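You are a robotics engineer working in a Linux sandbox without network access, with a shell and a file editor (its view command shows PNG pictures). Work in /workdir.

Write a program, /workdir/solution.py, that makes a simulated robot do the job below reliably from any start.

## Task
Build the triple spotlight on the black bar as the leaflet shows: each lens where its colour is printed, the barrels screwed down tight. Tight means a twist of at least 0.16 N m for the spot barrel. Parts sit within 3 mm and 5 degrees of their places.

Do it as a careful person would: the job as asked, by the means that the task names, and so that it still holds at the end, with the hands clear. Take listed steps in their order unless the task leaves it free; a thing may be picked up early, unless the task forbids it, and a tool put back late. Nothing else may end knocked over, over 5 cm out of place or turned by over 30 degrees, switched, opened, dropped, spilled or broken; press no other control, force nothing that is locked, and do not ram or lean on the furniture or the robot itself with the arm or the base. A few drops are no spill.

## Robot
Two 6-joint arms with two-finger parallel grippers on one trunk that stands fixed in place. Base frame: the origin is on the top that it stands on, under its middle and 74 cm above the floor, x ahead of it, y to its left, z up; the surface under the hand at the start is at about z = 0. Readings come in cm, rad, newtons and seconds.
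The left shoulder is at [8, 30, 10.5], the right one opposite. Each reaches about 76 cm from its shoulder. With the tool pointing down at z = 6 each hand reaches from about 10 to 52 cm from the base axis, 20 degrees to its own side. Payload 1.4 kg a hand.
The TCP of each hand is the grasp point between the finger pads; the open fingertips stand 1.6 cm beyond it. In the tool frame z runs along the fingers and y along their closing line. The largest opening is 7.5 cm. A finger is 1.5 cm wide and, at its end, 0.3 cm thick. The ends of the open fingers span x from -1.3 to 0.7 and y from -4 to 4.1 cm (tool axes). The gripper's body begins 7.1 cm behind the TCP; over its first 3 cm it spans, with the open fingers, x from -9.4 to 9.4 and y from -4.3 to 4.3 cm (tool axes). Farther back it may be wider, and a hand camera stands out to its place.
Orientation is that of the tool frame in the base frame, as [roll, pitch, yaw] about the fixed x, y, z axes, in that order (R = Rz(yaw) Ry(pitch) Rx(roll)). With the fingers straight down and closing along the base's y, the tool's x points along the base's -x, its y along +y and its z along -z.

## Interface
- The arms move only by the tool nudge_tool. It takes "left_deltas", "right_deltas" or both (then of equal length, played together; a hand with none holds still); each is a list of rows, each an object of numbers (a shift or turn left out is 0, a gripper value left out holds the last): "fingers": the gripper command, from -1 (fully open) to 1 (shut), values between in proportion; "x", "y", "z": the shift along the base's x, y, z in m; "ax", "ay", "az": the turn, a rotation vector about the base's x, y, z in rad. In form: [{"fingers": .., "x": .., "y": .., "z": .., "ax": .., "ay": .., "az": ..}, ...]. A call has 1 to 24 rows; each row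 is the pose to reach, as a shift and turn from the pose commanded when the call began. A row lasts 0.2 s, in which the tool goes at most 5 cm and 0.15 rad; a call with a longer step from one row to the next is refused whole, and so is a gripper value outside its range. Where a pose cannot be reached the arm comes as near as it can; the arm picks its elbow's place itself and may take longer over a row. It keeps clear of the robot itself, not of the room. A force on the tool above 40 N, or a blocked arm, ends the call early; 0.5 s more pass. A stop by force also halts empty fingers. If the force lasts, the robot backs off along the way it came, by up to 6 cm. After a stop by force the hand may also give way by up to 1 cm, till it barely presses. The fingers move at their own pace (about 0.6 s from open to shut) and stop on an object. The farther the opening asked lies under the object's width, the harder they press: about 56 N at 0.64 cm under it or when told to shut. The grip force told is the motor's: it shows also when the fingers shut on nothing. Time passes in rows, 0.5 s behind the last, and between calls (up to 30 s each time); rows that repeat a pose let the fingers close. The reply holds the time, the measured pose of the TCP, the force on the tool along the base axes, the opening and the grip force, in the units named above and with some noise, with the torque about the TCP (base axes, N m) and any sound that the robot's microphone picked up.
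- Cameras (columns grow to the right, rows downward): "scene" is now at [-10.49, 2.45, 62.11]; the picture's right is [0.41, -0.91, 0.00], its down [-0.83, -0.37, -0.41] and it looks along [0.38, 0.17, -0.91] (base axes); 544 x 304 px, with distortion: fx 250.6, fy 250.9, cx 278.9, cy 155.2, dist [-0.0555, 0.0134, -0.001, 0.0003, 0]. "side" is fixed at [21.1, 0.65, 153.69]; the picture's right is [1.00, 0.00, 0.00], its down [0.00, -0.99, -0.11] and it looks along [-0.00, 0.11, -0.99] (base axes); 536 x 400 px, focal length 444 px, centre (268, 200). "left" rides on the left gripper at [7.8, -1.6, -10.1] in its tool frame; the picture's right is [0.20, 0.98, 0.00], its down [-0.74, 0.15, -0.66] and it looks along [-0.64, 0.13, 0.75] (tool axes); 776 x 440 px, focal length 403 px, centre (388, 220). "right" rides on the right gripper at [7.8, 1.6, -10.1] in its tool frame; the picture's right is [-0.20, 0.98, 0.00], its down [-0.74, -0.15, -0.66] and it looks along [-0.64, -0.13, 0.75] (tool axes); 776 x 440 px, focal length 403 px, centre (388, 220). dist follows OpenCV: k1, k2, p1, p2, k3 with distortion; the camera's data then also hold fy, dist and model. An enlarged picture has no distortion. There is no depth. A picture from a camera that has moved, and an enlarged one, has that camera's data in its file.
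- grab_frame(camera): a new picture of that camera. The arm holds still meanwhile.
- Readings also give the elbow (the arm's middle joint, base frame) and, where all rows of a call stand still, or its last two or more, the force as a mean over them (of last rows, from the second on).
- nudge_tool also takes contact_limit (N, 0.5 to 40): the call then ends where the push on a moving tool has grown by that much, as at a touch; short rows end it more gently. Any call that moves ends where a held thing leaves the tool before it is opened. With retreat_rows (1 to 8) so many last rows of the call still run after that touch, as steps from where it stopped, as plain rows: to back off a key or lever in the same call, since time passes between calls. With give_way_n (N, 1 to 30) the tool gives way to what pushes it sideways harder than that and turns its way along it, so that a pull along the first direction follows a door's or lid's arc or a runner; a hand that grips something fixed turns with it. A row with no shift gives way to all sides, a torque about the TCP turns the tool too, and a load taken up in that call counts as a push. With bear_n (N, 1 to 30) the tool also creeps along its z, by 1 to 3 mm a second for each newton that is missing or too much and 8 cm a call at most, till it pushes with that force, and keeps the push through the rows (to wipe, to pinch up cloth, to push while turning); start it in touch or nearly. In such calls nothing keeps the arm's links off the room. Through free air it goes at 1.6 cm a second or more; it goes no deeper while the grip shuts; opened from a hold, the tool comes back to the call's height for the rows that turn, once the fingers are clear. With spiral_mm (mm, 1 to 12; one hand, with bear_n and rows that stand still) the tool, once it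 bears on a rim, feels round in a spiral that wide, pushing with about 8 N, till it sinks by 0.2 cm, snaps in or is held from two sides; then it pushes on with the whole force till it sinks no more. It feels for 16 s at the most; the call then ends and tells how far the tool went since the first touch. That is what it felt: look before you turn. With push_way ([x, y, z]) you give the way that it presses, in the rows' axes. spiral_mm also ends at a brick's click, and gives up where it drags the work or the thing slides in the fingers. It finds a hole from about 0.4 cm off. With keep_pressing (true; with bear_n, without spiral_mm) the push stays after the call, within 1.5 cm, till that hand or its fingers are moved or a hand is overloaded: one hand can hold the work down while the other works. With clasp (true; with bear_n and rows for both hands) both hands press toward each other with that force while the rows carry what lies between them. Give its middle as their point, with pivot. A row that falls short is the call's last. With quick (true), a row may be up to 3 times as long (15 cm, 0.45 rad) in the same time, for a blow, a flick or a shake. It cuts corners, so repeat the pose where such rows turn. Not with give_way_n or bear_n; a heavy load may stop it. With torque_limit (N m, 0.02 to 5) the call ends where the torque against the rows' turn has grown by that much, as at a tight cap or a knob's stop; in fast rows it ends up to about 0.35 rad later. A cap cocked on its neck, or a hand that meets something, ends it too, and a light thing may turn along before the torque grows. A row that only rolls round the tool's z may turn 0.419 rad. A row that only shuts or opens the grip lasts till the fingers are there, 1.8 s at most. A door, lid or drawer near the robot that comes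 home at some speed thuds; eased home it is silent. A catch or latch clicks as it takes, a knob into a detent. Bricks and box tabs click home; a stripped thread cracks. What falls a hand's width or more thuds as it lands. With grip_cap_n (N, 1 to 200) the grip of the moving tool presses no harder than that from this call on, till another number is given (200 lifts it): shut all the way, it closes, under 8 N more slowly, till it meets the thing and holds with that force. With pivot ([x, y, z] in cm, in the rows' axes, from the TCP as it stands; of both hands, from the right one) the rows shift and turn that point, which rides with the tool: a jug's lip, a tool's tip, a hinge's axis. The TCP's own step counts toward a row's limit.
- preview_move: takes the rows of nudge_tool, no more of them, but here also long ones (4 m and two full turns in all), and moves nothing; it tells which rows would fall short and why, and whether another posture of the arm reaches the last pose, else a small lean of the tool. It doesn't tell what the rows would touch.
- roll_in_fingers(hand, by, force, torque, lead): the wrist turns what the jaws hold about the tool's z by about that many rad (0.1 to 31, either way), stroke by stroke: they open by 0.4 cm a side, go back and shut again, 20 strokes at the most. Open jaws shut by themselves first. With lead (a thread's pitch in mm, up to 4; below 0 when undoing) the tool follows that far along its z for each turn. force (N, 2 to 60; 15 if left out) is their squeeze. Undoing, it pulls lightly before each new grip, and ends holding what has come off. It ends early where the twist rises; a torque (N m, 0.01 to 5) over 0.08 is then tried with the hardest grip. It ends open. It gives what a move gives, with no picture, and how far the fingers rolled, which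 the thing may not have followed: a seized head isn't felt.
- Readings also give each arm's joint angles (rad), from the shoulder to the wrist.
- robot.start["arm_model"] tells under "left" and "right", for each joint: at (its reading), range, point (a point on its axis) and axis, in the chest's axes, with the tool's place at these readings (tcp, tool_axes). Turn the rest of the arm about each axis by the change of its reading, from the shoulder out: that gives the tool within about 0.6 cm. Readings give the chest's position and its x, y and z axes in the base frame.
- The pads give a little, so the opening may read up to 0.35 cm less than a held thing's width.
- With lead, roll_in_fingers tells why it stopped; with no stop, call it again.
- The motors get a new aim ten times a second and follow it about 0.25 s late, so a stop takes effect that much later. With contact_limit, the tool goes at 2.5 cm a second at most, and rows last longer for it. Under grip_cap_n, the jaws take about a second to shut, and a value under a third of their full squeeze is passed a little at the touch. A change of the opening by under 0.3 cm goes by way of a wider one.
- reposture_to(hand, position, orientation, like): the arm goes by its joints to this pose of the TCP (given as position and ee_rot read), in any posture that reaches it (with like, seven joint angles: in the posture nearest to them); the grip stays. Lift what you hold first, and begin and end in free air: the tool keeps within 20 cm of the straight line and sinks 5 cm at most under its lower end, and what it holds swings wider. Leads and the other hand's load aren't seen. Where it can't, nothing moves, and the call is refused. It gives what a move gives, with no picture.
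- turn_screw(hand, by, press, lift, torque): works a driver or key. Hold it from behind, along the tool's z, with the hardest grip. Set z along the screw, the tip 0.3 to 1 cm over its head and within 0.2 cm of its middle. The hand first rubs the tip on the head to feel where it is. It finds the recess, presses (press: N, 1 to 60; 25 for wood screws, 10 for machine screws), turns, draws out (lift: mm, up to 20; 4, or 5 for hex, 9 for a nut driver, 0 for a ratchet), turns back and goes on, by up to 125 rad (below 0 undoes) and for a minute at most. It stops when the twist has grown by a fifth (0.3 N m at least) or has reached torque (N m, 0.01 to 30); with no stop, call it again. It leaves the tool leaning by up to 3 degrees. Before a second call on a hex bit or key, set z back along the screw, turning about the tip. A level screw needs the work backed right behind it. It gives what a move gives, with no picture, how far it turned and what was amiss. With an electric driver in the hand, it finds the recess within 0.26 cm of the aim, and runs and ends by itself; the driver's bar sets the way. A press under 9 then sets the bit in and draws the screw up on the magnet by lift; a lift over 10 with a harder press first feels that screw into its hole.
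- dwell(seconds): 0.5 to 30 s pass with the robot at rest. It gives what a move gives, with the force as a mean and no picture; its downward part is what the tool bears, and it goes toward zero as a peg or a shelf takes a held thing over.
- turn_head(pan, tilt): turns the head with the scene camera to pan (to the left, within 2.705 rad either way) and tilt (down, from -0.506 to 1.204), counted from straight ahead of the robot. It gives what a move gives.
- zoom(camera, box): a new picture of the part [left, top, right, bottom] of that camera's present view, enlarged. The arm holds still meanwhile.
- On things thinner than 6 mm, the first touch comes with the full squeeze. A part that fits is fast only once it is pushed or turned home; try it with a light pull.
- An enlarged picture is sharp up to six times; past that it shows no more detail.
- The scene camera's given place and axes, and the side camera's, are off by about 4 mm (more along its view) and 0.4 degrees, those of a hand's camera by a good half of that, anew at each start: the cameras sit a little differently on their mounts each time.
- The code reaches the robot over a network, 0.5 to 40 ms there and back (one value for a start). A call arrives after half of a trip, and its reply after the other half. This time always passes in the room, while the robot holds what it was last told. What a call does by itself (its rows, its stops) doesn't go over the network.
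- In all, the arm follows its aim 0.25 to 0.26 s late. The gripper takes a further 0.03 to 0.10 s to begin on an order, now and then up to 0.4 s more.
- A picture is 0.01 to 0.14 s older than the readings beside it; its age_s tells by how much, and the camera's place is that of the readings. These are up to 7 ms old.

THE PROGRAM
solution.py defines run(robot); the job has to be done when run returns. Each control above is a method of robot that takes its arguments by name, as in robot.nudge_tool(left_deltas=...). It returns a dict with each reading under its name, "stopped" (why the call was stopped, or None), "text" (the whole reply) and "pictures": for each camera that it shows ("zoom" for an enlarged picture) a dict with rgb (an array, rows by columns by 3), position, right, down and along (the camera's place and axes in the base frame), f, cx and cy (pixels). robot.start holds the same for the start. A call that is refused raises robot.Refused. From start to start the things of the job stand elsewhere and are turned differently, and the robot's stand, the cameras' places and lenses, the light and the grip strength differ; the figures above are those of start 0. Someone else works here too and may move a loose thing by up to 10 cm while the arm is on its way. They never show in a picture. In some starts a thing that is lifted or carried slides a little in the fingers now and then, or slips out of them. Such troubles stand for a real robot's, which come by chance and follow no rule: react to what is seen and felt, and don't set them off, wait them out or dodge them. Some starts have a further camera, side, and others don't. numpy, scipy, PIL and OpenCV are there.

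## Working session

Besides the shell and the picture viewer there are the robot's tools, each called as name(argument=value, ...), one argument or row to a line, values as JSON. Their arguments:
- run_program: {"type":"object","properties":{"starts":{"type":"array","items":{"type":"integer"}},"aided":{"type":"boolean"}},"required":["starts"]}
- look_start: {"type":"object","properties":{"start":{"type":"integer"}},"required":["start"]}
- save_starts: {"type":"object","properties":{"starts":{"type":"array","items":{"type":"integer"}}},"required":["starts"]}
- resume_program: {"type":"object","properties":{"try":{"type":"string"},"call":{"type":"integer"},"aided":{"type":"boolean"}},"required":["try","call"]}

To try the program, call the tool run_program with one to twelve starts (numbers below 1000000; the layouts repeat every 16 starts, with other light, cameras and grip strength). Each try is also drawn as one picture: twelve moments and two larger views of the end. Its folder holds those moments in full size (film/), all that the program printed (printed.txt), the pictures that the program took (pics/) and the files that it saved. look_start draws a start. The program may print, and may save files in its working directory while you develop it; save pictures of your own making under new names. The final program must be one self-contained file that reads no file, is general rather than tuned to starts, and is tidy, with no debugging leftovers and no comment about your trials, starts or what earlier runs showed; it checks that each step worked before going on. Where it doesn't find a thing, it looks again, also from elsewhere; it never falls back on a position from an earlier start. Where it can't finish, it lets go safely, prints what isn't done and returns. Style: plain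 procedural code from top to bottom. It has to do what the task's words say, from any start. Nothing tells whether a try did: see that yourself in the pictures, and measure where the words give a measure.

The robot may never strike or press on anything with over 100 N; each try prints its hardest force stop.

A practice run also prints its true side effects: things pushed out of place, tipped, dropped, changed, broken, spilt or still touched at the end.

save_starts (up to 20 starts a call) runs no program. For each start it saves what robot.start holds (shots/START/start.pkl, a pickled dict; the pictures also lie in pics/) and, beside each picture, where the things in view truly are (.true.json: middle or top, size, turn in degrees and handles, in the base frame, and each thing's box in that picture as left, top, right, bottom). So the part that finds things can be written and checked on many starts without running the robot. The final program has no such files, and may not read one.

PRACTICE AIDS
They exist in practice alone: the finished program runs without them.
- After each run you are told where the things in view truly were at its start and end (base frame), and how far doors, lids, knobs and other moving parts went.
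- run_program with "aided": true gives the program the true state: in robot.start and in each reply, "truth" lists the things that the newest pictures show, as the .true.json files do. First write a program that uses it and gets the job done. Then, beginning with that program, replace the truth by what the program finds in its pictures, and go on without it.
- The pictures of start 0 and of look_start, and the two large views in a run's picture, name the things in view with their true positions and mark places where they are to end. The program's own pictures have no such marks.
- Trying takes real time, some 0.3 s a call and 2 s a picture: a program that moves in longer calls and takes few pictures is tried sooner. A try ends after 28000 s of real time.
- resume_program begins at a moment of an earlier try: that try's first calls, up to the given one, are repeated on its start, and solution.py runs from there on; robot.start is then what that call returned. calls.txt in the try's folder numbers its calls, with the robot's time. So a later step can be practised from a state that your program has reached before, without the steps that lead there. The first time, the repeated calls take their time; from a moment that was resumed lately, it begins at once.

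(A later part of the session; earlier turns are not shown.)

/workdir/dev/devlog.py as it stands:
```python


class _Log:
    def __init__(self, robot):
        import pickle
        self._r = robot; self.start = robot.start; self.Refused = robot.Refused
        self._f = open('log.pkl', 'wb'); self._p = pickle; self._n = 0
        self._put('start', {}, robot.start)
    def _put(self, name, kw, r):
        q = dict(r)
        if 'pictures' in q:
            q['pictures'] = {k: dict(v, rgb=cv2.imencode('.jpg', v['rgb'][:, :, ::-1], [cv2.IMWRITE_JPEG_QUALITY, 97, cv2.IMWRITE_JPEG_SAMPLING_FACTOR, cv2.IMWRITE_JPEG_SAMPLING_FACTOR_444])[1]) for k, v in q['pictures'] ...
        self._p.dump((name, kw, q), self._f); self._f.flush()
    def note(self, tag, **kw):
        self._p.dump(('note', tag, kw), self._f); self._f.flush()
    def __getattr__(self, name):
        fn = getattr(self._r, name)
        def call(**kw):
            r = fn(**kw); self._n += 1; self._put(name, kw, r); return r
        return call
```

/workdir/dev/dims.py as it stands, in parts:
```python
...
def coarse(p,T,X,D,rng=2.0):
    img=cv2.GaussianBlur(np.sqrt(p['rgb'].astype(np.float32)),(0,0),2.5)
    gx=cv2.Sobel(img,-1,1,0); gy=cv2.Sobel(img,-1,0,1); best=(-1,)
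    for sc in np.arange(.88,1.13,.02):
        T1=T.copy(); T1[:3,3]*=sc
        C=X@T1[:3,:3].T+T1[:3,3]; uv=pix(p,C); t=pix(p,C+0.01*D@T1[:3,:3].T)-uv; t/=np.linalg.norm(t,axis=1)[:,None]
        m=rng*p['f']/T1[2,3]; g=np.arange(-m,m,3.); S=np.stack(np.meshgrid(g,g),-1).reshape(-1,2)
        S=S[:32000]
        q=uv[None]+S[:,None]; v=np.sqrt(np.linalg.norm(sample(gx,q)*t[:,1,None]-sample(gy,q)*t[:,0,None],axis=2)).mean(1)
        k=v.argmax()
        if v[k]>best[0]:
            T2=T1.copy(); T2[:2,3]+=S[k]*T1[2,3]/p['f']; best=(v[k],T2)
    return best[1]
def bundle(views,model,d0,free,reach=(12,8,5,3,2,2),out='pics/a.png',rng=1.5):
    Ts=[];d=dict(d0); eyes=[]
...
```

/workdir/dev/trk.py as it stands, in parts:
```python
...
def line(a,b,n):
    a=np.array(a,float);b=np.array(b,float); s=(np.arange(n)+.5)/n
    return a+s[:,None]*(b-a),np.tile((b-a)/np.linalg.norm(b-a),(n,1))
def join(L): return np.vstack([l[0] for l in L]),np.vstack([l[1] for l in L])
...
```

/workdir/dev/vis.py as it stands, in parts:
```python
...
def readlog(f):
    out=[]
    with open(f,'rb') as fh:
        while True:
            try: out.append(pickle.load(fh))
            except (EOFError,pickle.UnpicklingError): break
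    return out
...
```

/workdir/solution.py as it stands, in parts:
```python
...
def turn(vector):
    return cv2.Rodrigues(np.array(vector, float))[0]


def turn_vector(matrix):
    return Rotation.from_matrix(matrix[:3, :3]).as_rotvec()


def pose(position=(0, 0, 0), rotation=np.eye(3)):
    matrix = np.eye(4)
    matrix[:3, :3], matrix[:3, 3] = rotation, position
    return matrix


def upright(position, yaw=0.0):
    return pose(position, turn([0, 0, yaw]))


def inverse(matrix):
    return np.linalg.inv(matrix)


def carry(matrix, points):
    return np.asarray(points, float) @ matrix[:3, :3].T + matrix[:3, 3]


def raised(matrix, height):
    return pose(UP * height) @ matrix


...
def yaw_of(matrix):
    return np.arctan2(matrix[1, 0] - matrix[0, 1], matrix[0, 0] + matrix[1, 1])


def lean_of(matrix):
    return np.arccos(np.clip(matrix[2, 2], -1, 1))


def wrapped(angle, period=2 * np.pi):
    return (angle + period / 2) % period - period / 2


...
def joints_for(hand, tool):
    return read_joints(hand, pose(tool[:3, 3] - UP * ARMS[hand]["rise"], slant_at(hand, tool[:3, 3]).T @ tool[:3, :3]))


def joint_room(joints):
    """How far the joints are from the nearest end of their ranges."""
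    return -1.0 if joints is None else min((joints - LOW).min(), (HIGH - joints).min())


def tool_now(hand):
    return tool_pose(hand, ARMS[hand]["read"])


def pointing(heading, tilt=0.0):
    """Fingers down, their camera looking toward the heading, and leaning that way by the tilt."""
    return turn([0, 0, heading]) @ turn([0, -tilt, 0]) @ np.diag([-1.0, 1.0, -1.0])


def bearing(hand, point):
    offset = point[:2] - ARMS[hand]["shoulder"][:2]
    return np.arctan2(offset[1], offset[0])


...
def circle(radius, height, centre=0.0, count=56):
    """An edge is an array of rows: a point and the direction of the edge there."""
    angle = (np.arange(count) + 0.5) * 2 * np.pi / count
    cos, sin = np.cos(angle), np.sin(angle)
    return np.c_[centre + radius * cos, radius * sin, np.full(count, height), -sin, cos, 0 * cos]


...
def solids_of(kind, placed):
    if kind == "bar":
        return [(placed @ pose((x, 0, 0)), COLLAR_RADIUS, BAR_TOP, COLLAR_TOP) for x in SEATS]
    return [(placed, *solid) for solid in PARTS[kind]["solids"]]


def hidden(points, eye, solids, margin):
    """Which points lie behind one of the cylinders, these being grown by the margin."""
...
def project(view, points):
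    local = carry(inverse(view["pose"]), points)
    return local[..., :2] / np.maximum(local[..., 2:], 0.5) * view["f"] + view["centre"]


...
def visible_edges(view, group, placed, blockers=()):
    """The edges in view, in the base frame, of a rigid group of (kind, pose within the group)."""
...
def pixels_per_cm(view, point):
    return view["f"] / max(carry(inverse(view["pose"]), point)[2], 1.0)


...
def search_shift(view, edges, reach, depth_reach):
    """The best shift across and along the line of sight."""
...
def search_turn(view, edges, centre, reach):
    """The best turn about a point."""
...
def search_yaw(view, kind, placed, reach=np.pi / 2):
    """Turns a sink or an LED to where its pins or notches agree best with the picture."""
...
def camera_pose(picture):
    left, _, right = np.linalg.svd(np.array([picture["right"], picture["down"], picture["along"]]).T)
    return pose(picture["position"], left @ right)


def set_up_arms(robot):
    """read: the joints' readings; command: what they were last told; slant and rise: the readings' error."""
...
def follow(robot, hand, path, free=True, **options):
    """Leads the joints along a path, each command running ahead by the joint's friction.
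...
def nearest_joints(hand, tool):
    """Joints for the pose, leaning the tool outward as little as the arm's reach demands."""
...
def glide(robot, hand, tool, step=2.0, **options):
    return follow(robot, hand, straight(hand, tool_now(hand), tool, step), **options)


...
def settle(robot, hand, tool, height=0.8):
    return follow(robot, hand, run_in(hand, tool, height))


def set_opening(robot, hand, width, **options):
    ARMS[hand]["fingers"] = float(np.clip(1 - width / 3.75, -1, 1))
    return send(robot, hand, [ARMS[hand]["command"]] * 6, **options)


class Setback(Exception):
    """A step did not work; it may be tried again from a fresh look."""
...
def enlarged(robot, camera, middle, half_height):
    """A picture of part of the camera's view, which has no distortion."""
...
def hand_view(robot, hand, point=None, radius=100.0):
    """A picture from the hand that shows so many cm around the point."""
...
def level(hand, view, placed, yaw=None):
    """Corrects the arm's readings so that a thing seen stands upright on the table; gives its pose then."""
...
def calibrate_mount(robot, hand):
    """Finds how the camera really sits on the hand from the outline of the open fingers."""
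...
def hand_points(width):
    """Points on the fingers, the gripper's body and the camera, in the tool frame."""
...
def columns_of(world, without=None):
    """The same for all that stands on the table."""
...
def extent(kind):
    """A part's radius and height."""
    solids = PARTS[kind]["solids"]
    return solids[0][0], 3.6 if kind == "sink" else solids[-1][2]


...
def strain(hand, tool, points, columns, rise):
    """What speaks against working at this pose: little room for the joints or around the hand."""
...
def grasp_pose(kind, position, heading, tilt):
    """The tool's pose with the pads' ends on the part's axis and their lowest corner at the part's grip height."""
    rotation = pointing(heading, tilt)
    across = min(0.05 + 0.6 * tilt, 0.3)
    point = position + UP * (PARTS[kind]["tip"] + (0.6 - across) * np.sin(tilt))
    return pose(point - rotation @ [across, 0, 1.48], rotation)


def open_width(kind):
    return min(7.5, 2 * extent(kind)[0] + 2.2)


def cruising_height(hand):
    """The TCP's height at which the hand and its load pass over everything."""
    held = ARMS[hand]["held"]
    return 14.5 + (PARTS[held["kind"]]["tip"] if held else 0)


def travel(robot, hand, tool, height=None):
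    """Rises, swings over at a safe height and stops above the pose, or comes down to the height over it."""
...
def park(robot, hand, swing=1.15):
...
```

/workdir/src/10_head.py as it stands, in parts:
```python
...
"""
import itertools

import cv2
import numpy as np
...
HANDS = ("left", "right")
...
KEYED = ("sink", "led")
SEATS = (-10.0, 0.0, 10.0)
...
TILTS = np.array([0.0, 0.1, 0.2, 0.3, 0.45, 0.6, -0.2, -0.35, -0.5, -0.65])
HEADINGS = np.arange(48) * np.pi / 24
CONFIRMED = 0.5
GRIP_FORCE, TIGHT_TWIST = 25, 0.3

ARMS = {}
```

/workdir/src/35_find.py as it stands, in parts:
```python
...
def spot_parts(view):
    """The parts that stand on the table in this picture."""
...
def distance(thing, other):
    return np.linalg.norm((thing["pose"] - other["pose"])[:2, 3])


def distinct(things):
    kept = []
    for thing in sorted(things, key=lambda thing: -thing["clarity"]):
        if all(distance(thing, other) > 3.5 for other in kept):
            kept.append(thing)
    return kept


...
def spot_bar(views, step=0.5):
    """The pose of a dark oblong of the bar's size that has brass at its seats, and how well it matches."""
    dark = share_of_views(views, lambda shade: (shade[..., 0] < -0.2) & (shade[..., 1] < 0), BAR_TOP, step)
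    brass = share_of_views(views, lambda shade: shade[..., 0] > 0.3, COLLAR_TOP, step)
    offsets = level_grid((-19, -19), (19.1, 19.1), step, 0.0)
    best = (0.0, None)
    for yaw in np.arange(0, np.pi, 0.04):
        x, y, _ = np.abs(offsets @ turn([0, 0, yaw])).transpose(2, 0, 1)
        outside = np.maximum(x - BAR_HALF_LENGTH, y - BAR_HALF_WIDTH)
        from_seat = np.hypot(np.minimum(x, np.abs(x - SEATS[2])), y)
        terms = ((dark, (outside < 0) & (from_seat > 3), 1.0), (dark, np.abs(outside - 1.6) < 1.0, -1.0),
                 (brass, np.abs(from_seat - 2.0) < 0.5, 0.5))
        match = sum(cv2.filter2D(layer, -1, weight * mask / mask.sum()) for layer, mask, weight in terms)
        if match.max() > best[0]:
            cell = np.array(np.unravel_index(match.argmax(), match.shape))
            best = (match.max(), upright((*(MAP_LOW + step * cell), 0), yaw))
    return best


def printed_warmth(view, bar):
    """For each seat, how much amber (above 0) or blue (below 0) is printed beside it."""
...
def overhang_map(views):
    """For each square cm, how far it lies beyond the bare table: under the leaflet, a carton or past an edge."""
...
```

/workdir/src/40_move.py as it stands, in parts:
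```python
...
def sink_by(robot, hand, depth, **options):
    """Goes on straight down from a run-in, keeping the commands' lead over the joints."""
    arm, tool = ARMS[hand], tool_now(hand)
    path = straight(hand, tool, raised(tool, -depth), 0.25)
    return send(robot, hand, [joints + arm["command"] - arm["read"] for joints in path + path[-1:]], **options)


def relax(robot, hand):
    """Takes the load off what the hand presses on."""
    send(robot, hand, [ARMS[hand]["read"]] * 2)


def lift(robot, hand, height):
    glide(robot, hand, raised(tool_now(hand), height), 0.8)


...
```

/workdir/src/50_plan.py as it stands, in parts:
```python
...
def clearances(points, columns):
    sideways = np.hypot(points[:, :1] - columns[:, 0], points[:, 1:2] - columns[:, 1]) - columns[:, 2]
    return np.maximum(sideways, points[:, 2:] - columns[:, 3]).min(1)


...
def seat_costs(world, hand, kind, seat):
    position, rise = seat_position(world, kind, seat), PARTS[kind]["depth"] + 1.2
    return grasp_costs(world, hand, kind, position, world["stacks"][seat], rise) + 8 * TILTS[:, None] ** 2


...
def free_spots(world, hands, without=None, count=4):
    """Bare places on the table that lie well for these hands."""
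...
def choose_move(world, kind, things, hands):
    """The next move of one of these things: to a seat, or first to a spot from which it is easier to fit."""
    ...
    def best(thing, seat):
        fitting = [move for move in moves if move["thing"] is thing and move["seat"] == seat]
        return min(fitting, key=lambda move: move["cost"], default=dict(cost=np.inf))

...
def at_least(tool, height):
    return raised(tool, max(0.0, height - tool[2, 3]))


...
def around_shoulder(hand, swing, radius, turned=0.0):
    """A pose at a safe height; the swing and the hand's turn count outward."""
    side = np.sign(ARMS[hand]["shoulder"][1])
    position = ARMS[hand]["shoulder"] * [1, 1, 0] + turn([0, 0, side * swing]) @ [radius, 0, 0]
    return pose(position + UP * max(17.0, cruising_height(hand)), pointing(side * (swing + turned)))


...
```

View /workdir/start0/pics/000_scene.png

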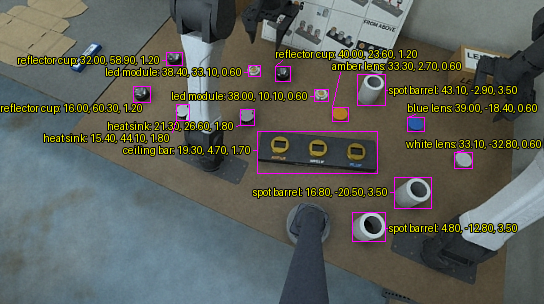

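View /workdir/start0/pics/000_side.png

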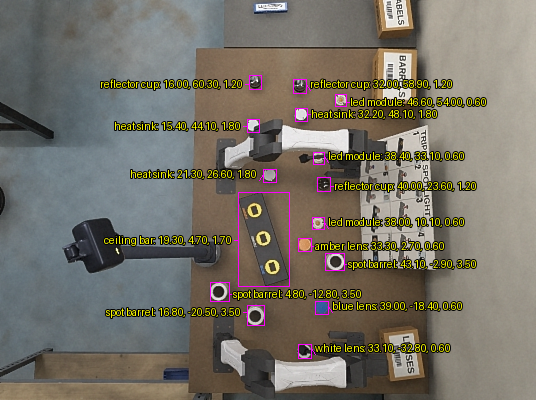

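```bash
cd /workdir; cat > src/60_map.py <<'EOF'
# ---------------------------------------------------------------- mapping the table

def alone(kind):
    return [(kind, np.eye(4))]


def assembly(world):
    """The bar and all that is fitted to it, as a rigid group."""
    return alone("bar") + [(kind, pose((x, 0, PARTS[kind]["seat"])))
                           for x, stack in zip(SEATS, world["stacks"]) for kind in stack]


def sweep(robot, pans, dips):
    """Enlarged pictures from the head, side by side and one below the other."""
    lens, views = robot.start["pictures"]["scene"], []
    for pan in pans:
        robot.turn_head(pan=pan, tilt=1.01)
        for dip in dips:
            middle = np.array([lens["cx"], lens["cy"] + lens["f"] * np.tan(dip)])
            views.append(enlarged(robot, "scene", middle, 0.22 * lens["f"]))
    return views


def head_view(robot, point, radius):
    """A picture from the head that shows so many cm around the point."""
    picture = robot.turn_head(pan=float(np.arctan2(point[1], point[0] + 10)), tilt=1.01)["pictures"]["scene"]
    whole = dict(pose=camera_pose(picture), f=picture["f"], centre=np.array([picture["cx"], picture["cy"]]))
    return enlarged(robot, "scene", project(whole, point), radius * pixels_per_cm(whole, point))


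def read_colours(world, view):
    warmth = printed_warmth(view, world["bar"])
    if world["colours"] is None and max(warmth) > 0.06 and min(warmth) < -0.06:
        world["colours"] = [("blue", "white", "amber")[rank] for rank in np.argsort(np.argsort(warmth))]


def find_bar(robot, world, views):
    guesses, group = [spot_bar(views)], assembly(world)
    if world["bar"] is not None:
        half_turns = np.round(wrapped(yaw_of(world["bar"]) - yaw_of(guesses[0])) / np.pi)
        guesses = [guesses[0] @ upright((0, 0, 0), np.pi * half_turns), world["bar"]]
    for bar in guesses:
        view = head_view(robot, carry(bar, (0, 0, 3)), 14)
        bar = search_shift(view, visible_edges(view, group, bar), 2.0, 0.5) @ bar
        bar, confirmed = fit_edges(view, group, bar, (0.7, 0.01, 0.04), reach=0.4)
        if confirmed > CONFIRMED:
            world["bar"] = upright(bar[:3, 3] * [1, 1, 0], yaw_of(bar))
            return read_colours(world, view)
    raise Setback("the bar was not found")


def loose_parts(world, view):
    """The parts in a picture that stand on the bare table, and not on the bar."""
    solids = [solid for kind, local in assembly(world) for solid in solids_of(kind, world["bar"] @ local)]
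    things = []
    for thing in spot_parts(view):
        top = carry(thing["pose"], [(0, 0, PARTS[thing["kind"]]["face"][1])])
        if overhang(world, top)[0] < 1.5 and not hidden(top, view["pose"][:3, 3], solids, 0.0)[0]:
            things.append(dict(thing, pose=search_yaw(view, thing["kind"], thing["pose"]), relays=0))
    return things


def label(thing):
    return thing["kind"], thing["colour"]


def missing(world):
    """The parts still to be fitted whose places are not known."""
    wanted = Counter((kind, colour if kind == "lens" else None)
                     for stack, colour in zip(world["stacks"], world["colours"]) for kind in PARTS if kind not in stack)
    return wanted - Counter(map(label, world["loose"] + [arm["held"] for arm in ARMS.values() if arm["held"]]))


def add_unknown(world, things):
    """Adds those things to the map that are not in it yet."""
    for thing in things:
        if all(distance(thing, known) > (5.5 if label(known) == label(thing) else 3.5) for known in world["loose"]):
            world["loose"].append(thing)


def make_way(robot, world, hand):
    park(robot, world, HANDS[1 - HANDS.index(hand)])


def look_for_colours(robot, world):
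    for hand, seat in itertools.product(HANDS, range(len(SEATS))):
        place = carry(world["bar"], (SEATS[seat], 0, 18))
        tool = pose(place, pointing(bearing(hand, place)))
        if world["colours"] is None and joint_room(joints_for(hand, raised(tool, -8))) > 0.1:
            make_way(robot, world, hand)
            travel(robot, world, hand, tool)
            view = hand_view(robot, hand)
            if sight_bar(world, hand, view, seat, 2.5):
                read_colours(world, view)
    if world["colours"] is None:
        raise Setback("the colours on the bar could not be read")


def survey(robot, world):
    """Maps the table from the head. A part that does not show is taken from the last map, or sought by hand."""
    for hand in HANDS:
        park(robot, world, hand)
    views = sweep(robot, np.linspace(-1.2, 1.2, 5) + 0.2 * np.sin(2.0 * world["setbacks"]), (-0.29, 0.0, 0.29))
    world["overhang"] = overhang_map(world["first views"] + views)
    find_bar(robot, world, views)
    earlier = world["loose"] or distinct([thing for view in world["first views"] for thing in loose_parts(world, view)])
    world["loose"] = distinct([thing for view in views for thing in loose_parts(world, view)])
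    look_for_colours(robot, world)
    for thing in earlier:
        if label(thing) in missing(world):
            add_unknown(world, [thing])
    for lookout, hand in itertools.product(LOOKOUTS, HANDS):
        if missing(world) and not ARMS[hand]["held"]:
            make_way(robot, world, hand)
            travel(robot, world, hand, around_shoulder(hand, *lookout))
            add_unknown(world, loose_parts(world, hand_view(robot, hand)))


EOF
cat > src/70_handle.py <<'EOF'
# ---------------------------------------------------------------- picking up and setting down

def fit_part(view, kind, placed, reach, spread, yaw_reach=0.0):
    """Seeks a part within the reach of where it is expected; gives its pose and how well the picture confirms it."""
    placed = search_shift(view, visible_edges(view, alone(kind), placed), reach, min(reach, 1.5)) @ placed
    placed, confirmed = fit_edges(view, alone(kind), placed, spread, reach=min(0.25, reach / 2))
    if yaw_reach:
        placed = search_yaw(view, kind, placed, yaw_reach)
        placed, confirmed = fit_edges(view, alone(kind), placed, spread, reach=0.12)
    return placed, confirmed


def sight_loose(robot, hand, thing, reach, spread):
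    """Brings a loose part's pose up to date from a close picture; tells whether the part is there."""
    radius, height = extent(thing["kind"])
    view = hand_view(robot, hand, carry(thing["pose"], (0, 0, 0.6 * height)), radius + 0.25 * height + reach + 0.2)
    placed, confirmed = fit_part(view, thing["kind"], thing["pose"], reach, spread, np.pi / 2)
    if confirmed > CONFIRMED:
        thing["pose"] = level(hand, view, placed)
    return confirmed > CONFIRMED


def forget(world, thing):
    world["loose"] = [other for other in world["loose"] if other is not thing]


def grasp_of(move):
    return grasp_pose(move["thing"]["kind"], move["thing"]["pose"][:3, 3], move["heading"], move["tilt"])


def approach(robot, world, move):
    """Takes the hand over the part and looks; tells whether the move still suits what it sees."""
    hand, thing = move["hand"], move["thing"]
    planned = dict(thing)
    make_way(robot, world, hand)
    ARMS[hand]["fingers"] = 1 - open_width(thing["kind"]) / 3.75
    travel(robot, world, hand, grasp_of(move) @ pose((0, 0, -9)))
    seen = loose_parts(world, hand_view(robot, hand))
    for other in seen:
        if label(other) == label(thing) and distance(other, planned) < 3.5:
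            thing["pose"] = other["pose"]
    if not sight_loose(robot, hand, thing, 2.5, (2, 0.06, 1)):
        forget(world, thing)
        raise Setback("a %s is no longer where it was" % thing["kind"])
    count = len(world["loose"])
    add_unknown(world, seen)
    turned = wrapped(yaw_of(thing["pose"]) - yaw_of(planned["pose"]), np.pi) if thing["kind"] in KEYED else 0.0
    return distance(thing, planned) < 2.0 and abs(turned) < 0.15 and len(world["loose"]) == count


def grip(robot, hand, kind):
    """Shuts the fingers; tells whether they hold something as wide as that kind of part."""
    set_opening(robot, hand, 0.0, grip_cap_n=GRIP_FORCE)
    return -0.5 < ARMS[hand]["width"] - 2 * extent(kind)[0] < 0.3


def pick_up(robot, world, move):
    hand, thing = move["hand"], move["thing"]
    arm, kind = ARMS[hand], thing["kind"]
    above = extent(kind)[1] - PARTS[kind]["tip"] + 0.5
    for height, reach, spread in [(above, 0.8, (1, 0.02, 0.1))] + [(0.0, 0.4, (1, 0.01, 0.05))] * 4:
        settle(robot, hand, raised(grasp_of(move), height))
        if not sight_loose(robot, hand, thing, reach, spread):
            raise Setback("a %s was lost from sight" % kind)
        miss = (tool_now(hand) - grasp_of(move))[:3, 3]
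        if np.linalg.norm(miss[:2]) < 0.2 and abs(miss[2]) < 0.1:
            break
    if not grip(robot, hand, kind):
        raise Setback("the fingers missed a %s" % kind)
    forget(world, thing)
    arm["held"] = dict(thing, pose=inverse(tool_now(hand)) @ thing["pose"], width=arm["width"],
                       end_yaw=yaw_of(thing["pose"]) + move["end_heading"] - move["heading"])
    lift(robot, hand, 2.5)


def let_go(robot, hand):
    """Opens the fingers without any load on them; gives the part with its pose."""
    arm = ARMS[hand]
    held, arm["held"] = arm["held"], None
    relax(robot, hand)
    thing = dict(held, pose=tool_now(hand) @ held["pose"])
    set_opening(robot, hand, open_width(held["kind"]))
    return thing


def set_down(robot, world, hand, spot):
    held = ARMS[hand]["held"]
    tool = upright(spot, held["end_yaw"]) @ inverse(held["pose"])
    make_way(robot, world, hand)
    travel(robot, world, hand, raised(tool, 9.0))
    add_unknown(world, loose_parts(world, hand_view(robot, hand)))
    if clearances(spot[None], columns_of(world, hand))[0] < 3.5:
        raise Setback("the spot chosen for a %s is taken" % held["kind"])
    settle(robot, hand, raised(tool, 1.2))
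    for _ in range(6):
        height = tool_now(hand)[2, 3]
        sink_by(robot, hand, 0.7)
        if height - tool_now(hand)[2, 3] < 0.3:
            break
    thing = let_go(robot, hand)
    world["loose"].append(dict(thing, pose=upright(thing["pose"][:3, 3] * [1, 1, 0], yaw_of(thing["pose"])),
                               relays=thing["relays"] + 1))
    lift(robot, hand, extent(held["kind"])[1] + 1.0)


# ---------------------------------------------------------------- fitting a part

def sight_bar(world, hand, view, seat, reach, blockers=(), extra=()):
    """Brings the bar's pose up to date, seeking it within the reach; tells whether the picture confirms it."""
    group, bar = assembly(world) + list(extra), world["bar"]
    middle = carry(bar, (SEATS[seat], 0, max(local[2, 3] for _, local in group) + 1.0))
    edges = visible_edges(view, group, bar, blockers)
    shift = search_shift(view, edges[np.linalg.norm(edges[:, :2] - middle[:2], axis=1) < 5.5], reach, min(reach, 1.8))
    bar = shift @ bar
    if reach > 1:
        bar = search_turn(view, visible_edges(view, group, bar, blockers), carry(shift, middle), 0.1) @ bar
    spread = (2, 0.05, 0.08) if reach > 1 else (0.5, 0.01, 0.01)
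    bar, confirmed = fit_edges(view, group, bar, spread, blockers, 0.4 if reach > 1 else 0.25)
    if confirmed > CONFIRMED:
        world["bar"] = level(hand, view, bar, yaw_of(world["bar"]))
    return confirmed > CONFIRMED


def sight_held(hand, view):
    """Brings the held part's pose in the hand up to date; it may have slid in the fingers."""
    held = ARMS[hand]["held"]
    expected = view["tool"] @ held["pose"]
    placed, confirmed = fit_part(view, held["kind"], expected, 0.3, (0.3, 0.02, 0.05))
    if confirmed < 0.7:
        placed, confirmed = max((placed, confirmed), fit_part(view, held["kind"], expected, 1.5, (1, 0.2, 0.2), 0.3),
                                key=lambda fit: fit[1])
    if confirmed < CONFIRMED:
        raise Setback("a %s does not show in the fingers" % held["kind"])
    held["pose"] = inverse(view["tool"]) @ placed
    return placed


def seat_pose(world, kind, seat, yaw):
    """The pose of a fitted part, as near to the yaw as its key allows."""
    place = world["bar"] @ pose((SEATS[seat], 0, PARTS[kind]["seat"]))
    yaw = wrapped(yaw - yaw_of(place))
    return place @ upright((0, 0, 0), np.round(yaw / np.pi) * np.pi if kind in KEYED else yaw)


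def fitting_pose(world, hand, seat, height):
    """The tool's pose with the held part so high over its seat."""
    held = ARMS[hand]["held"]
    return raised(seat_pose(world, held["kind"], seat, held["end_yaw"]), height) @ inverse(held["pose"])


def measure(robot, world, hand, seat, reach=0.3):
    """Looks at the held part and the bar; gives the part's pose as seen from its seat."""
    held = ARMS[hand]["held"]
    kind = held["kind"]
    middle = carry(tool_now(hand) @ held["pose"], (0, 0, extent(kind)[1] / 2 - 0.8))
    for reach in (reach, 2.5):
        view = hand_view(robot, hand, middle, 100.0 if reach > 1 or kind == "barrel" else 4.5)
        if sight_bar(world, hand, view, seat, reach, [(kind, sight_held(hand, view))]):
            return inverse(seat_pose(world, kind, seat, held["end_yaw"])) @ tool_now(hand) @ held["pose"]
    raise Setback("the bar is no longer where it was")


def line_up(robot, world, hand, seat, height, within):
    """Brings the held part to hang so high over its seat; gives its pose from there and whether it is in line."""
    for _ in range(4):
        settle(robot, hand, fitting_pose(world, hand, seat, height))
        offset = measure(robot, world, hand, seat)
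        if np.linalg.norm(offset[:2, 3]) < within and lean_of(offset) < 0.04 and abs(yaw_of(offset)) < 0.035:
            break
    return offset


def slide_in(robot, world, hand, seat):
    """Lets the held part down into its seat, feeling for the way in if it stands on the rim."""
    arm = ARMS[hand]
    depth = PARTS[arm["held"]["kind"]]["depth"]
    for attempt in range(4):
        offset = line_up(robot, world, hand, seat, depth + 0.3, 0.06)
        if attempt % 2:
            send(robot, hand, [arm["command"]] * 4, bear_n=8, spiral_mm=3, push_way=[0, 0, -1])
            arm["command"] = nearest_joints(hand, raised(tool_now(hand), -0.8))
        else:
            sink_by(robot, hand, offset[2, 3] - depth + 0.6)
        offset = measure(robot, world, hand, seat)
        for _ in range(2):
            if 0.06 < offset[2, 3] < depth - 0.2:
                sink_by(robot, hand, offset[2, 3] + 0.4)
                offset = measure(robot, world, hand, seat)
        if offset[2, 3] < 0.15:
            return
        relax(robot, hand)
        lift(robot, hand, depth + 1.0 - offset[2, 3])
    raise Setback("a %s would not go into its seat" % arm["held"]["kind"])


def slip_over(robot, world, hand, seat):
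    """Lowers the held barrel over the stack, stage by stage, until it rests on the thread."""
    depth = PARTS["barrel"]["depth"]
    offset = line_up(robot, world, hand, seat, depth + 0.5, 0.12)
    sink_by(robot, hand, offset[2, 3] - depth + 1.0)
    if measure(robot, world, hand, seat)[2, 3] > depth - 0.5:
        raise Setback("a barrel would not go over its lens")
    glide(robot, hand, fitting_pose(world, hand, seat, 3.5), 0.5)
    measure(robot, world, hand, seat)
    for _ in range(3):
        offset = line_up(robot, world, hand, seat, 1.5, 0.08)
        sink_by(robot, hand, offset[2, 3] + 0.1)
        offset = measure(robot, world, hand, seat)
        if offset[2, 3] < 0.7 and lean_of(offset) < 0.05:
            return
        relax(robot, hand)
    raise Setback("a barrel would not go onto its thread")


def inspect(robot, world, hand, seat, kind, local, reach=0.5):
    """Looks at a part that stands on the bar at about that pose on it; gives the pose that the picture shows."""
    for reach in (reach, 2.5):
        view = hand_view(robot, hand, carry(world["bar"] @ local, (0, 0, 0)), 100 if reach > 1 or kind == "barrel" else 5.5)
        if sight_bar(world, hand, view, seat, reach, extra=[(kind, local)]):
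            placed, confirmed = fit_part(view, kind, world["bar"] @ local, 0.6, (0.4, 0.06, 0.06))
            if confirmed > CONFIRMED and sight_bar(world, hand, view, seat, 0.1, [(kind, placed)]):
                return inverse(world["bar"]) @ fit_part(view, kind, world["bar"] @ local, 0.6, (0.4, 0.06, 0.06))[0]
    raise Setback("a %s does not show on the bar" % kind)


def mount(robot, world, hand, seat):
    """Fits the held part, lets go and checks that it sits; if it does not, takes it again."""
    arm = ARMS[hand]
    kind = arm["held"]["kind"]
    over = fitting_pose(world, hand, seat, PARTS[kind]["depth"] + 3.5)
    travel(robot, world, hand, over)
    measure(robot, world, hand, seat, 2.5)
    for _ in range(3):
        (slip_over if kind == "barrel" else slide_in)(robot, world, hand, seat)
        in_hand = arm["held"]["pose"]
        thing = let_go(robot, hand)
        world["stacks"][seat].append(kind)
        lift(robot, hand, 1.5)
        world["stacks"][seat].pop()
        local = inspect(robot, world, hand, seat, kind, inverse(world["bar"]) @ thing["pose"])
        offset = inverse(seat_pose(world, kind, seat, thing["end_yaw"])) @ world["bar"] @ local
        if np.linalg.norm(offset[:2, 3]) < 0.25 and offset[2, 3] < (0.75 if kind == "barrel" else 0.2) and lean_of(offset) < 0.07:
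            world["stacks"][seat].append(kind)
            return
        settle(robot, hand, world["bar"] @ local @ inverse(in_hand))
        if not grip(robot, hand, kind):
            break
        arm["held"] = dict(thing, pose=in_hand)
        lift(robot, hand, 1.5)
    raise Setback("a %s does not sit as it should" % kind)


# ---------------------------------------------------------------- screwing a barrel down

def plan_strokes(world, seat):
    """The hand, its tilt and the headings between which it turns the barrel best."""
    options = []
    for hand in HANDS:
        costs = seat_costs(world, hand, "barrel", seat)
        for steps in (3, 6, 9, 12, 15):
            worst = np.max([np.roll(costs, step, axis=1) for step in range(steps + 1)], axis=0)
            i, j = np.unravel_index(worst.argmin(), worst.shape)
            options.append((worst[i, j] + 12 / steps, hand, TILTS[i], HEADINGS[j], HEADINGS[j] - steps * HEADINGS[1]))
    if min(options)[0] == np.inf:
        raise Setback("a barrel is out of reach")
    return min(options)[1:]


def stroke(robot, hand, grasps):
    """Turns the gripped barrel along these poses, pressing it down lightly.

    Where the twist rises it goes on in small steps. Returns how many poses were passed, and whether it is tight.
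    """
    arm = ARMS[hand]
    path = [nearest_joints(hand, raised(tool, -0.5)) for tool in grasps]
    index = 0
    while index < len(path) - 1:
        last = min(index + (12 if abs(arm["twist"]) < 0.16 else 1), len(path) - 1)
        reply = follow(robot, hand, path[index + 1:last + 1][::-2][::-1], free=False, torque_limit=0.25)
        index = int(np.argmin([abs(joints[5] - arm["read"][5]) for joints in path])) if reply["stopped"] else last
        if abs(arm["twist"]) > TIGHT_TWIST + 0.1:
            return index, True
    return index, False


def screw_down(robot, world, seat):
    hand, tilt, first, last = plan_strokes(world, seat)
    headings = np.arange(first, last, -0.035)
    local = pose((SEATS[seat], 0, PARTS["barrel"]["seat"] + 0.3))
    bare = dict(world, stacks=[[kind for kind in stack if index != seat or kind != "barrel"]
                               for index, stack in enumerate(world["stacks"])])

    def grasp(heading):
        return grasp_pose("barrel", carry(bare["bar"], local[:3, 3]), heading, tilt)

    make_way(robot, world, hand)
    ARMS[hand]["fingers"] = -1.0
    travel(robot, world, hand, raised(grasp(first), 4.5))
    local = inspect(robot, bare, hand, seat, "barrel", local, 2.5)
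    turned, tight = 0.0, False
    while not tight:
        if turned > 13 * np.pi:
            raise Setback("a barrel does not get tight")
        for _ in range(3):
            settle(robot, hand, grasp(first))
            local = inspect(robot, bare, hand, seat, "barrel", local)
            if np.linalg.norm((tool_now(hand) - grasp(first))[:2, 3]) < 0.2:
                break
        if not grip(robot, hand, "barrel"):
            raise Setback("the fingers missed a barrel")
        passed, tight = stroke(robot, hand, [grasp(heading) for heading in headings])
        turned += first - headings[passed]
        relax(robot, hand)
        set_opening(robot, hand, 7.5)
        if not tight:
            follow(robot, hand, [nearest_joints(hand, grasp(heading)) for heading in headings[passed::-3]])
    lift(robot, hand, 1.5)
    local = inspect(robot, bare, hand, seat, "barrel", local)
    world["bar"] = bare["bar"]
    if local[2, 3] > PARTS["barrel"]["seat"] + 0.25 or lean_of(local) > 0.06:
        raise Setback("a barrel is tight but not down")
    world["tight"][seat] = True


EOF
cat > src/80_run.py <<'EOF'
# ---------------------------------------------------------------- the job

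def get_ready(robot, world):
    """Looks at the sides of the table, which the parked arms will hide, and checks the hands' cameras."""
    world["first views"] = sweep(robot, (1.15, -1.15), (-0.29, 0.0))
    for hand in HANDS:
        for swing in (0.0, 0.35, 0.7):
            glide(robot, hand, around_shoulder(hand, swing, 22.0), 3.0)
            if calibrate_mount(robot, hand):
                break


def next_step(robot, world, kind):
    """Does the next thing for this kind of part; tells whether all of them are done."""
    for seat, stack in enumerate(world["stacks"]):
        if "barrel" in stack and not world["tight"][seat]:
            screw_down(robot, world, seat)
            return False
    if all(kind in stack for stack in world["stacks"]):
        return True
    for _ in range(4):
        things = [thing for thing in world["loose"] if thing["kind"] == kind]
        move = choose_move(world, kind, things, HANDS)
        if approach(robot, world, move):
            break
    pick_up(robot, world, move)
    if move["spot"] is None:
        mount(robot, world, move["hand"], move["seat"])
    else:
        set_down(robot, world, move["hand"], move["spot"])
    return False


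def withdraw(robot, world):
    """Takes both hands up and out of the way, the empty ones open."""
    for hand in HANDS:
        arm = ARMS[hand]
        relax(robot, hand)
        if not arm["held"] and arm["width"] < 6.0:
            set_opening(robot, hand, min(7.5, max(6.2, arm["width"] + 2.0)))
        glide(robot, hand, at_least(tool_now(hand), cruising_height(hand)), 1.0)
    for hand in HANDS:
        park(robot, world, hand)


def empty_hands(robot, world):
    """Sets whatever a hand still holds down on the bare table."""
    for hand in HANDS:
        held = ARMS[hand]["held"]
        if held:
            points, columns, options = hand_points(open_width(held["kind"])), columns_of(world, hand), []
            for spot, yaw in itertools.product(free_spots(world, [hand]), HEADINGS):
                tool = upright(spot, yaw) @ inverse(held["pose"])
                options.append((strain(world, hand, (tool, raised(tool, 2.5)), points, columns), yaw, spot))
            cost, held["end_yaw"], spot = min(options, key=lambda option: option[0], default=(np.inf, 0.0, None))
            if cost == np.inf:
                raise Setback("there is no room to set a %s down" % held["kind"])
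            set_down(robot, world, hand, spot)


def report(world):
    undone = ["%s at seat %d" % (kind, seat + 1)
              for kind in PARTS for seat, stack in enumerate(world["stacks"]) if kind not in stack]
    undone += ["tightening at seat %d" % (seat + 1) for seat, tight in enumerate(world["tight"]) if not tight]
    print("Not done: " + ", ".join(undone) if undone else "The spotlight is built and its barrels are tight.")


def run(robot):
    set_up_arms(robot)
    world = dict(loose=[], bar=None, colours=None, stacks=[[], [], []], tight=[False] * 3, setbacks=0,
                 overhang=np.full((1, 1), -10, np.float32))
    get_ready(robot, world)
    mapped = False
    for kind in PARTS:
        while world["setbacks"] < 6:
            try:
                if not mapped:
                    withdraw(robot, world)
                    survey(robot, world)
                    empty_hands(robot, world)
                    mapped = True
                fitted = sum(map(len, world["stacks"])) + sum(world["tight"])
                if next_step(robot, world, kind):
                    break
                if sum(map(len, world["stacks"])) + sum(world["tight"]) > fitted:
                    world["setbacks"] = 0
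            except (Setback, robot.Refused) as setback:
                print("Looking again, as %s." % setback)
                world["setbacks"], mapped = world["setbacks"] + 1, False
                for arm in ARMS.values():
                    arm.update(slant=np.zeros(3), rise=0.0)
    try:
        withdraw(robot, world)
        empty_hands(robot, world)
        withdraw(robot, world)
    except (Setback, robot.Refused) as setback:
        print("The hands could not be cleared, as %s." % setback)
    report(world)
EOF
python3 - <<'EOF'
import re
p='/workdir/src/10_head.py'; s=open(p).read()
s=s.replace("import itertools\n","import itertools\nfrom collections import Counter\n")
s=s.replace("GRIP_FORCE, TIGHT_TWIST = 25, 0.3\n","""GRIP_FORCE, TIGHT_TWIST = 25, 0.3

# Where a hand looks for what the head cannot see: the arm's swing and reach, and the hand's turn.
LOOKOUTS = ((0.7, 16, 1.6), (0.55, 30, 1.2), (0.0, 22, 0.0), (-0.7, 20, -1.4), (0.7, 24, 0.0), (-0.7, 24, 0.0),
            (-0.5, 34, -1.4), (-0.5, 34, 1.4))
""")
open(p,'w').write(s)
p='/workdir/src/35_find.py'; s=open(p).read()
s=s.replace('''brass at its seats, and how well it matches."""''','''brass at its seats."""''').replace("best = (0.0, None)","best = (-np.inf, None)").replace("    return best\n","    return best[1]\n")
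open(p,'w').write(s)
EOF
cat > dev/trace.py <<'EOF'


# ---- dev tracing
import time as _time, traceback as _tb
np.set_printoptions(precision=2, suppress=True, linewidth=200)
_T = dict(f=open('trace.txt', 'w'), robot=None, depth=0, n=0, view=None, items=[], tag='', t0=_time.time(), simt=0)
def _log(*a): print('%4d' % (_T['robot']._n if _T['robot'] else 0), ' ' * _T['depth'], *a, file=_T['f'], flush=True)
def _pv(T): return np.r_[T[:3, 3] * 10, np.degrees(turn_vector(T))].round(1)
def _bias(h): return np.r_[np.degrees(ARMS[h]['slant']), ARMS[h]['rise'] * 10].round(1)
def _flush():
    if _T['view'] is not None:
        im = _T['view']['rgb'][:, :, ::-1].copy()
        for key, (px, c) in _T['items'].items():
            col = (0, 255, 0) if key == 'bar' else (0, 0, 255)
            for q in px: cv2.circle(im, (int(q[0] * 16 - 8), int(q[1] * 16 - 8)), 18, col, -1, cv2.LINE_AA, 4)
        cv2.putText(im, ' '.join('%s %.2f' % (k, c) for k, (p, c) in _T['items'].items()), (3, 34), 0, .6, (0, 255, 255), 2)
        cv2.imwrite('o%04d.jpg' % _T['vn'], im, [cv2.IMWRITE_JPEG_QUALITY, 85])
    _T['view'] = None
_fit0 = fit_edges
def fit_edges(view, group, placed, spread, blockers=(), reach=0.25):
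    P, c = _fit0(view, group, placed, spread, blockers, reach)
    if _T['view'] is not view: _flush(); _T.update(view=view, items={}, vn=_T['robot']._n)
    _T['items'][group[0][0]] = (project(view, visible_edges(view, group, P, blockers)[:, :3]), c)
    _T.setdefault('confs', []).append('%s %.2f' % (group[0][0], c))
    return P, c
def _confs():
    s = ','.join(_T.get('confs', [])); _T['confs'] = []; return '[' + s + ']'
def _wrap(name, before=None, after=None):
    fn = globals()[name]
    def w(*a, **k):
        pre = before(*a, **k) if before else None
        if isinstance(pre, str): _log(name, pre)
        _T['depth'] += 1
        try: r = fn(*a, **k)
        except Setback as e:
            _log('!!', name, e, _confs()); _flush(); raise
        finally: _T['depth'] -= 1
        if after: _log(name, *after(r, pre, *a, **k))
        return r
    globals()[name] = w
def _said(r): return [l for l in r['text'].split('\n') if l and not l.startswith(('left_', 'right_', 'chest', 'head', 'time', 'Picture', 'picture'))]
_send0 = send
def send(robot, hand, commands, **o):
    r = _send0(robot, hand, commands, **o); _T['simt'] = r['time']
    s = _said(r)
    if r['stopped'] or s or 'torque_limit' in o: _log('send', hand, o, 'F', r[hand + '_force'], 'M', r[hand + '_wrist_torque'], r['stopped'] or '', s or '')
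    return r
_wrap('survey', lambda *a: '', lambda r, p, robot, w: (_confs(), w['colours'], _pv(w['bar']), [(t['kind'], *t['pose'][:2, 3].round().astype(int).tolist()) for t in w['loose']], dict(missing(w))))
_wrap('calibrate_mount', None, lambda r, p, robot, h: (h, r, _confs()))
_wrap('approach', lambda robot, w, m: '%s %s at %s seat %d spot %s cost %.1f tilt %g head %.2f->%.2f  t=%.0f real=%.0f' % (m['hand'], label(m['thing']), m['thing']['pose'][:2, 3].round(1), m['seat'], m['spot'], m['cost'], m['tilt'], m['heading'], m['end_heading'], _T['simt'], _time.time() - _T['t0']), lambda r, *a: (r,))
_wrap('sight_loose', lambda robot, h, t, *a: t['pose'].copy(), lambda r, p, robot, h, t, *a: (r, _confs(), 'change', _pv(inverse(p) @ t['pose']), 'bias', _bias(h)))
_wrap('grip', None, lambda r, p, robot, h, k: (r, ARMS[h]['width']))
_wrap('measure', lambda robot, w, h, *a: (w['bar'].copy(), ARMS[h]['held']['pose'].copy()), lambda r, p, robot, w, h, *a: (_confs(), 'rel', _pv(r), 'inhand', _pv(inverse(p[1]) @ ARMS[h]['held']['pose']), 'bar', _pv(inverse(p[0]) @ w['bar'])[:2], 'bias', _bias(h)))
_wrap('inspect', None, lambda r, p, robot, w, h, seat, kind, *a: (_confs(), _pv(pose((-SEATS[seat], 0, -PARTS[kind]['seat'])) @ r), 'bias', _bias(h)))
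_wrap('sink_by', lambda robot, h, d, **k: tool_now(h)[2, 3], lambda r, p, robot, h, d, **k: ('%.2f went %.2f' % (d, p - tool_now(h)[2, 3]), 'F', r[h + '_force']))
for _n in ('pick_up', 'mount', 'set_down', 'screw_down', 'withdraw'): _wrap(_n, lambda *a: '')
_wrap('plan_strokes', None, lambda r, *a: (r,))
_wrap('stroke', None, lambda r, p, robot, h, g: (r, ARMS[h]['twist']))
_run0 = run
def run(robot):
    robot = _Log(robot); _T['robot'] = robot
    try: _run0(robot)
    except Exception: _log(_tb.format_exc()); raise
    finally: _flush(); _log('end t=%.0f real=%.0f' % (_T['simt'], _time.time() - _T['t0']))
EOF
cat > build.sh <<'EOF'
#!/bin/bash
cd /workdir
if [ "$1" = final ]; then cat src/*.py > solution.py; else cat src/*.py dev/devlog.py dev/trace.py $@ > solution.py; fi
python3 -c "import ast;ast.parse(open('/workdir/solution.py').read())" && wc -l solution.py
EOF
chmod +x build.sh; ./build.sh; python3 -m pyflakes solution.py 2>/dev/null | head; cat runs/019_start28/calls.txt | head -20; python3 - <<'EOF'
import sys; sys.path.insert(0,'/workdir/dev')
from vis import *
log=readlog('/workdir/runs/019_start28/log.pkl')
for n,k,r in log:
    if n=='nudge_tool': print(r['text']); print(r.keys()); break
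print(log[1][0], log[1][2].keys(), log[1][2].get('pictures',{}).keys())
EOF
```

```text
1655 solution.py
1 1.6 s turn_head
2 1.6 s zoom
3 1.6 s zoom
4 4.1 s turn_head
5 4.1 s zoom
6 4.1 s zoom
7 6.1 s nudge_tool
8 6.1 s zoom
9 6.2 s zoom
10 11.6 s nudge_tool
11 14.1 s nudge_tool
12 14.1 s zoom
13 17.8 s nudge_tool
14 19.7 s nudge_tool
15 19.7 s zoom
16 19.9 s zoom
17 25.3 s nudge_tool
18 27.8 s nudge_tool
19 27.8 s zoom
20 31.6 s nudge_tool
time: 6.1
left_position: [27.68, 30.02, 17.37]
left_ee_rot: [-3.136, 0.011, 3.142]
left_force: [1.9, -0.4, 1.4]
left_mean force: [2.36, -0.44, 1.26]
left_wrist_torque: [-0.06, -0.07, 0.02]
left_grip_width: 7.51
left_gripper_force: 0.2
left_joint angles: [-0.003, -0.037, 0.0, 1.667, 1.503, 1.566, -0.005]
left_elbow: [6.98, 29.99, 36.91]
right_position: [40.09, -29.22, 12.27]
right_ee_rot: [3.124, -0.002, 3.138]
right_force: [0.5, 0.6, 0.6]
right_mean force: [0.08, 0.27, -0.06]
right_wrist_torque: [-0.01, 0.0, 0.02]
right_grip_width: 7.51
right_gripper_force: 0.1
right_joint angles: [0.012, 0.445, 0.0, 1.288, 1.41, 1.553, 0.016]
right_elbow: [19.4, -29.8, 34.3]
left joints allow a turn about the tool's z of: [1.222, -1.396]
chest position: [0.02, -0.01, 10.5]
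chest axes: [[1.0, 0.0, 0.0], [0.0, 1.0, 0.0], [0.0, 0.0, 1.0]]
head pan, tilt: [-1.148, 1.011]
dict_keys(['stopped', 'text', 'time', 'left_position', 'left_ee_rot', 'left_force', 'left_mean force', 'left_wrist_torque', 'left_grip_width', 'left_gripper_force', 'left_joint angles', 'left_elbow', 'right_position', 'right_ee_rot', 'right_force', 'right_mean force', 'right_wrist_torque', 'right_grip_width', 'right_gripper_force', 'right_joint angles', 'right_elbow', "left joints allow a turn about the tool's z of", 'chest position', 'chest axes', 'head pan, tilt', 'truth', 'pictures'])
turn_head dict_keys(['stopped', 'text', 'time', 'left_position', 'left_ee_rot', 'left_force', 'left_wrist_torque', 'left_grip_width', 'left_gripper_force', 'left_joint angles', 'left_elbow', 'right_position', 'right_ee_rot', 'right_force', 'right_wrist_torque', 'right_grip_width', 'right_gripper_force', 'right_joint angles', 'right_elbow', 'chest position', 'chest axes', 'head pan, tilt', 'truth', 'pictures']) dict_keys([])
```

```bash
cd /workdir; python3 - <<'EOF'
p='/workdir/src/60_map.py'; s=open(p).read()
s=s.replace('''    picture = robot.turn_head(pan=float(np.arctan2(point[1], point[0] + 10)), tilt=1.01)["pictures"]["scene"]
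''','''    robot.turn_head(pan=float(np.arctan2(point[1], point[0] + 10)), tilt=1.01)
    picture = robot.grab_frame(camera="scene")["pictures"]["scene"]
''')
open(p,'w').write(s)
p='/workdir/src/70_handle.py'; s=open(p).read()
s=s.replace('''        world["stacks"][seat].append(kind)
        lift(robot, hand, 1.5)
        world["stacks"][seat].pop()
''','''        lift(robot, hand, 1.5)
''')
s=s.replace('''    travel(robot, world, hand, over)
''','''    travel(robot, world, hand, over @ pose((0, 5.0 if kind == "barrel" else 0.0, 0)))
''')
open(p,'w').write(s)
p='/workdir/dev/trace.py'; s=open(p).read()
s=s.replace("('left_', 'right_', 'chest',","('left_', 'right_', 'left j', 'right j', 'chest',")
open(p,'w').write(s)
EOF
./build.sh
```

```text
1654 solution.py
```

run_program(
  starts=[32],
  aided=true,
)

```text
start 32: the program ran to its end; ended at 1828 s after 980 calls; force stops 0; side effects: none; picture: runs/020_start32/film.png
truly, at the start (base frame, cm): ceiling bar middle [19.3, 4.7, 1.7], turned -72.0 degrees; heat sink middle [21.3, 26.6, 1.8], turned 123.0 degrees; led module middle [38.0, 10.1, 0.6], turned 9.0 degrees; reflector cup middle [16.0, 60.3, 1.2], turned 44.0 degrees; amber lens middle [33.3, 2.7, 0.6], turned 124.0 degrees; heat sink middle [15.4, 44.1, 1.8], turned 149.0 degrees; led module middle [38.4, 33.1, 0.6], turned 156.0 degrees; reflector cup middle [32.0, 58.9, 1.2], turned 44.0 degrees; white lens middle [33.1, -32.8, 0.6], turned 10.0 degrees; heat sink middle [32.2, 48.1, 1.8], turned -61.0 degrees; led module middle [46.6, 54.0, 0.6], turned 130.0 degrees; reflector cup middle [40.0, 23.6, 1.2], turned 110.0 degrees; blue lens middle [39.0, -18.4, 0.6], turned -171.0 degrees; spot barrel middle [4.8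, -12.8, 3.5], turned -66.0 degrees; spot barrel middle [16.8, -20.5, 3.5], turned -125.0 degrees; spot barrel middle [43.1, -2.9, 3.5], turned -85.0 degrees
truly, at the end (base frame, cm): ceiling bar middle [19.3, 4.7, 1.7], turned -72.0 degrees; heat sink middle [22.3, -4.8, 4.2], turned 108.0 degrees; led module middle [22.4, -4.9, 5.8], turned -72.0 degrees; reflector cup middle [22.4, -4.9, 7.1], turned -129.0 degrees; amber lens middle [16.3, 14.4, 8.4], turned 97.0 degrees; heat sink middle [16.2, 14.2, 4.2], turned 107.0 degrees; led module middle [19.3, 4.8, 5.8], turned 108.0 degrees; reflector cup middle [16.2, 14.4, 7.1], turned -61.0 degrees; white lens middle [19.3, 4.8, 8.4], turned 153.0 degrees; heat sink middle [19.3, 4.7, 4.2], turned 108.0 degrees; led module middle [16.2, 14.3, 5.8], turned 108.0 degrees; reflector cup middle [19.3, 4.8, 7.1], turned 57.0 degrees; blue lens middle [22.3, -5.0, 8.4], turned -16.0 degrees; spot barrel middle [19.3, 4.7, 5.9], turned 47.0 degrees; spot barrel middle [22.3, -4.9, 5.9], turned -73.0 degrees; spot barrel middle [16.2, 14.2, 5.9], turned -100.0 degrees
Looking again, as a lens was lost from sight.
The spotlight is built and its barrels are tight.
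```

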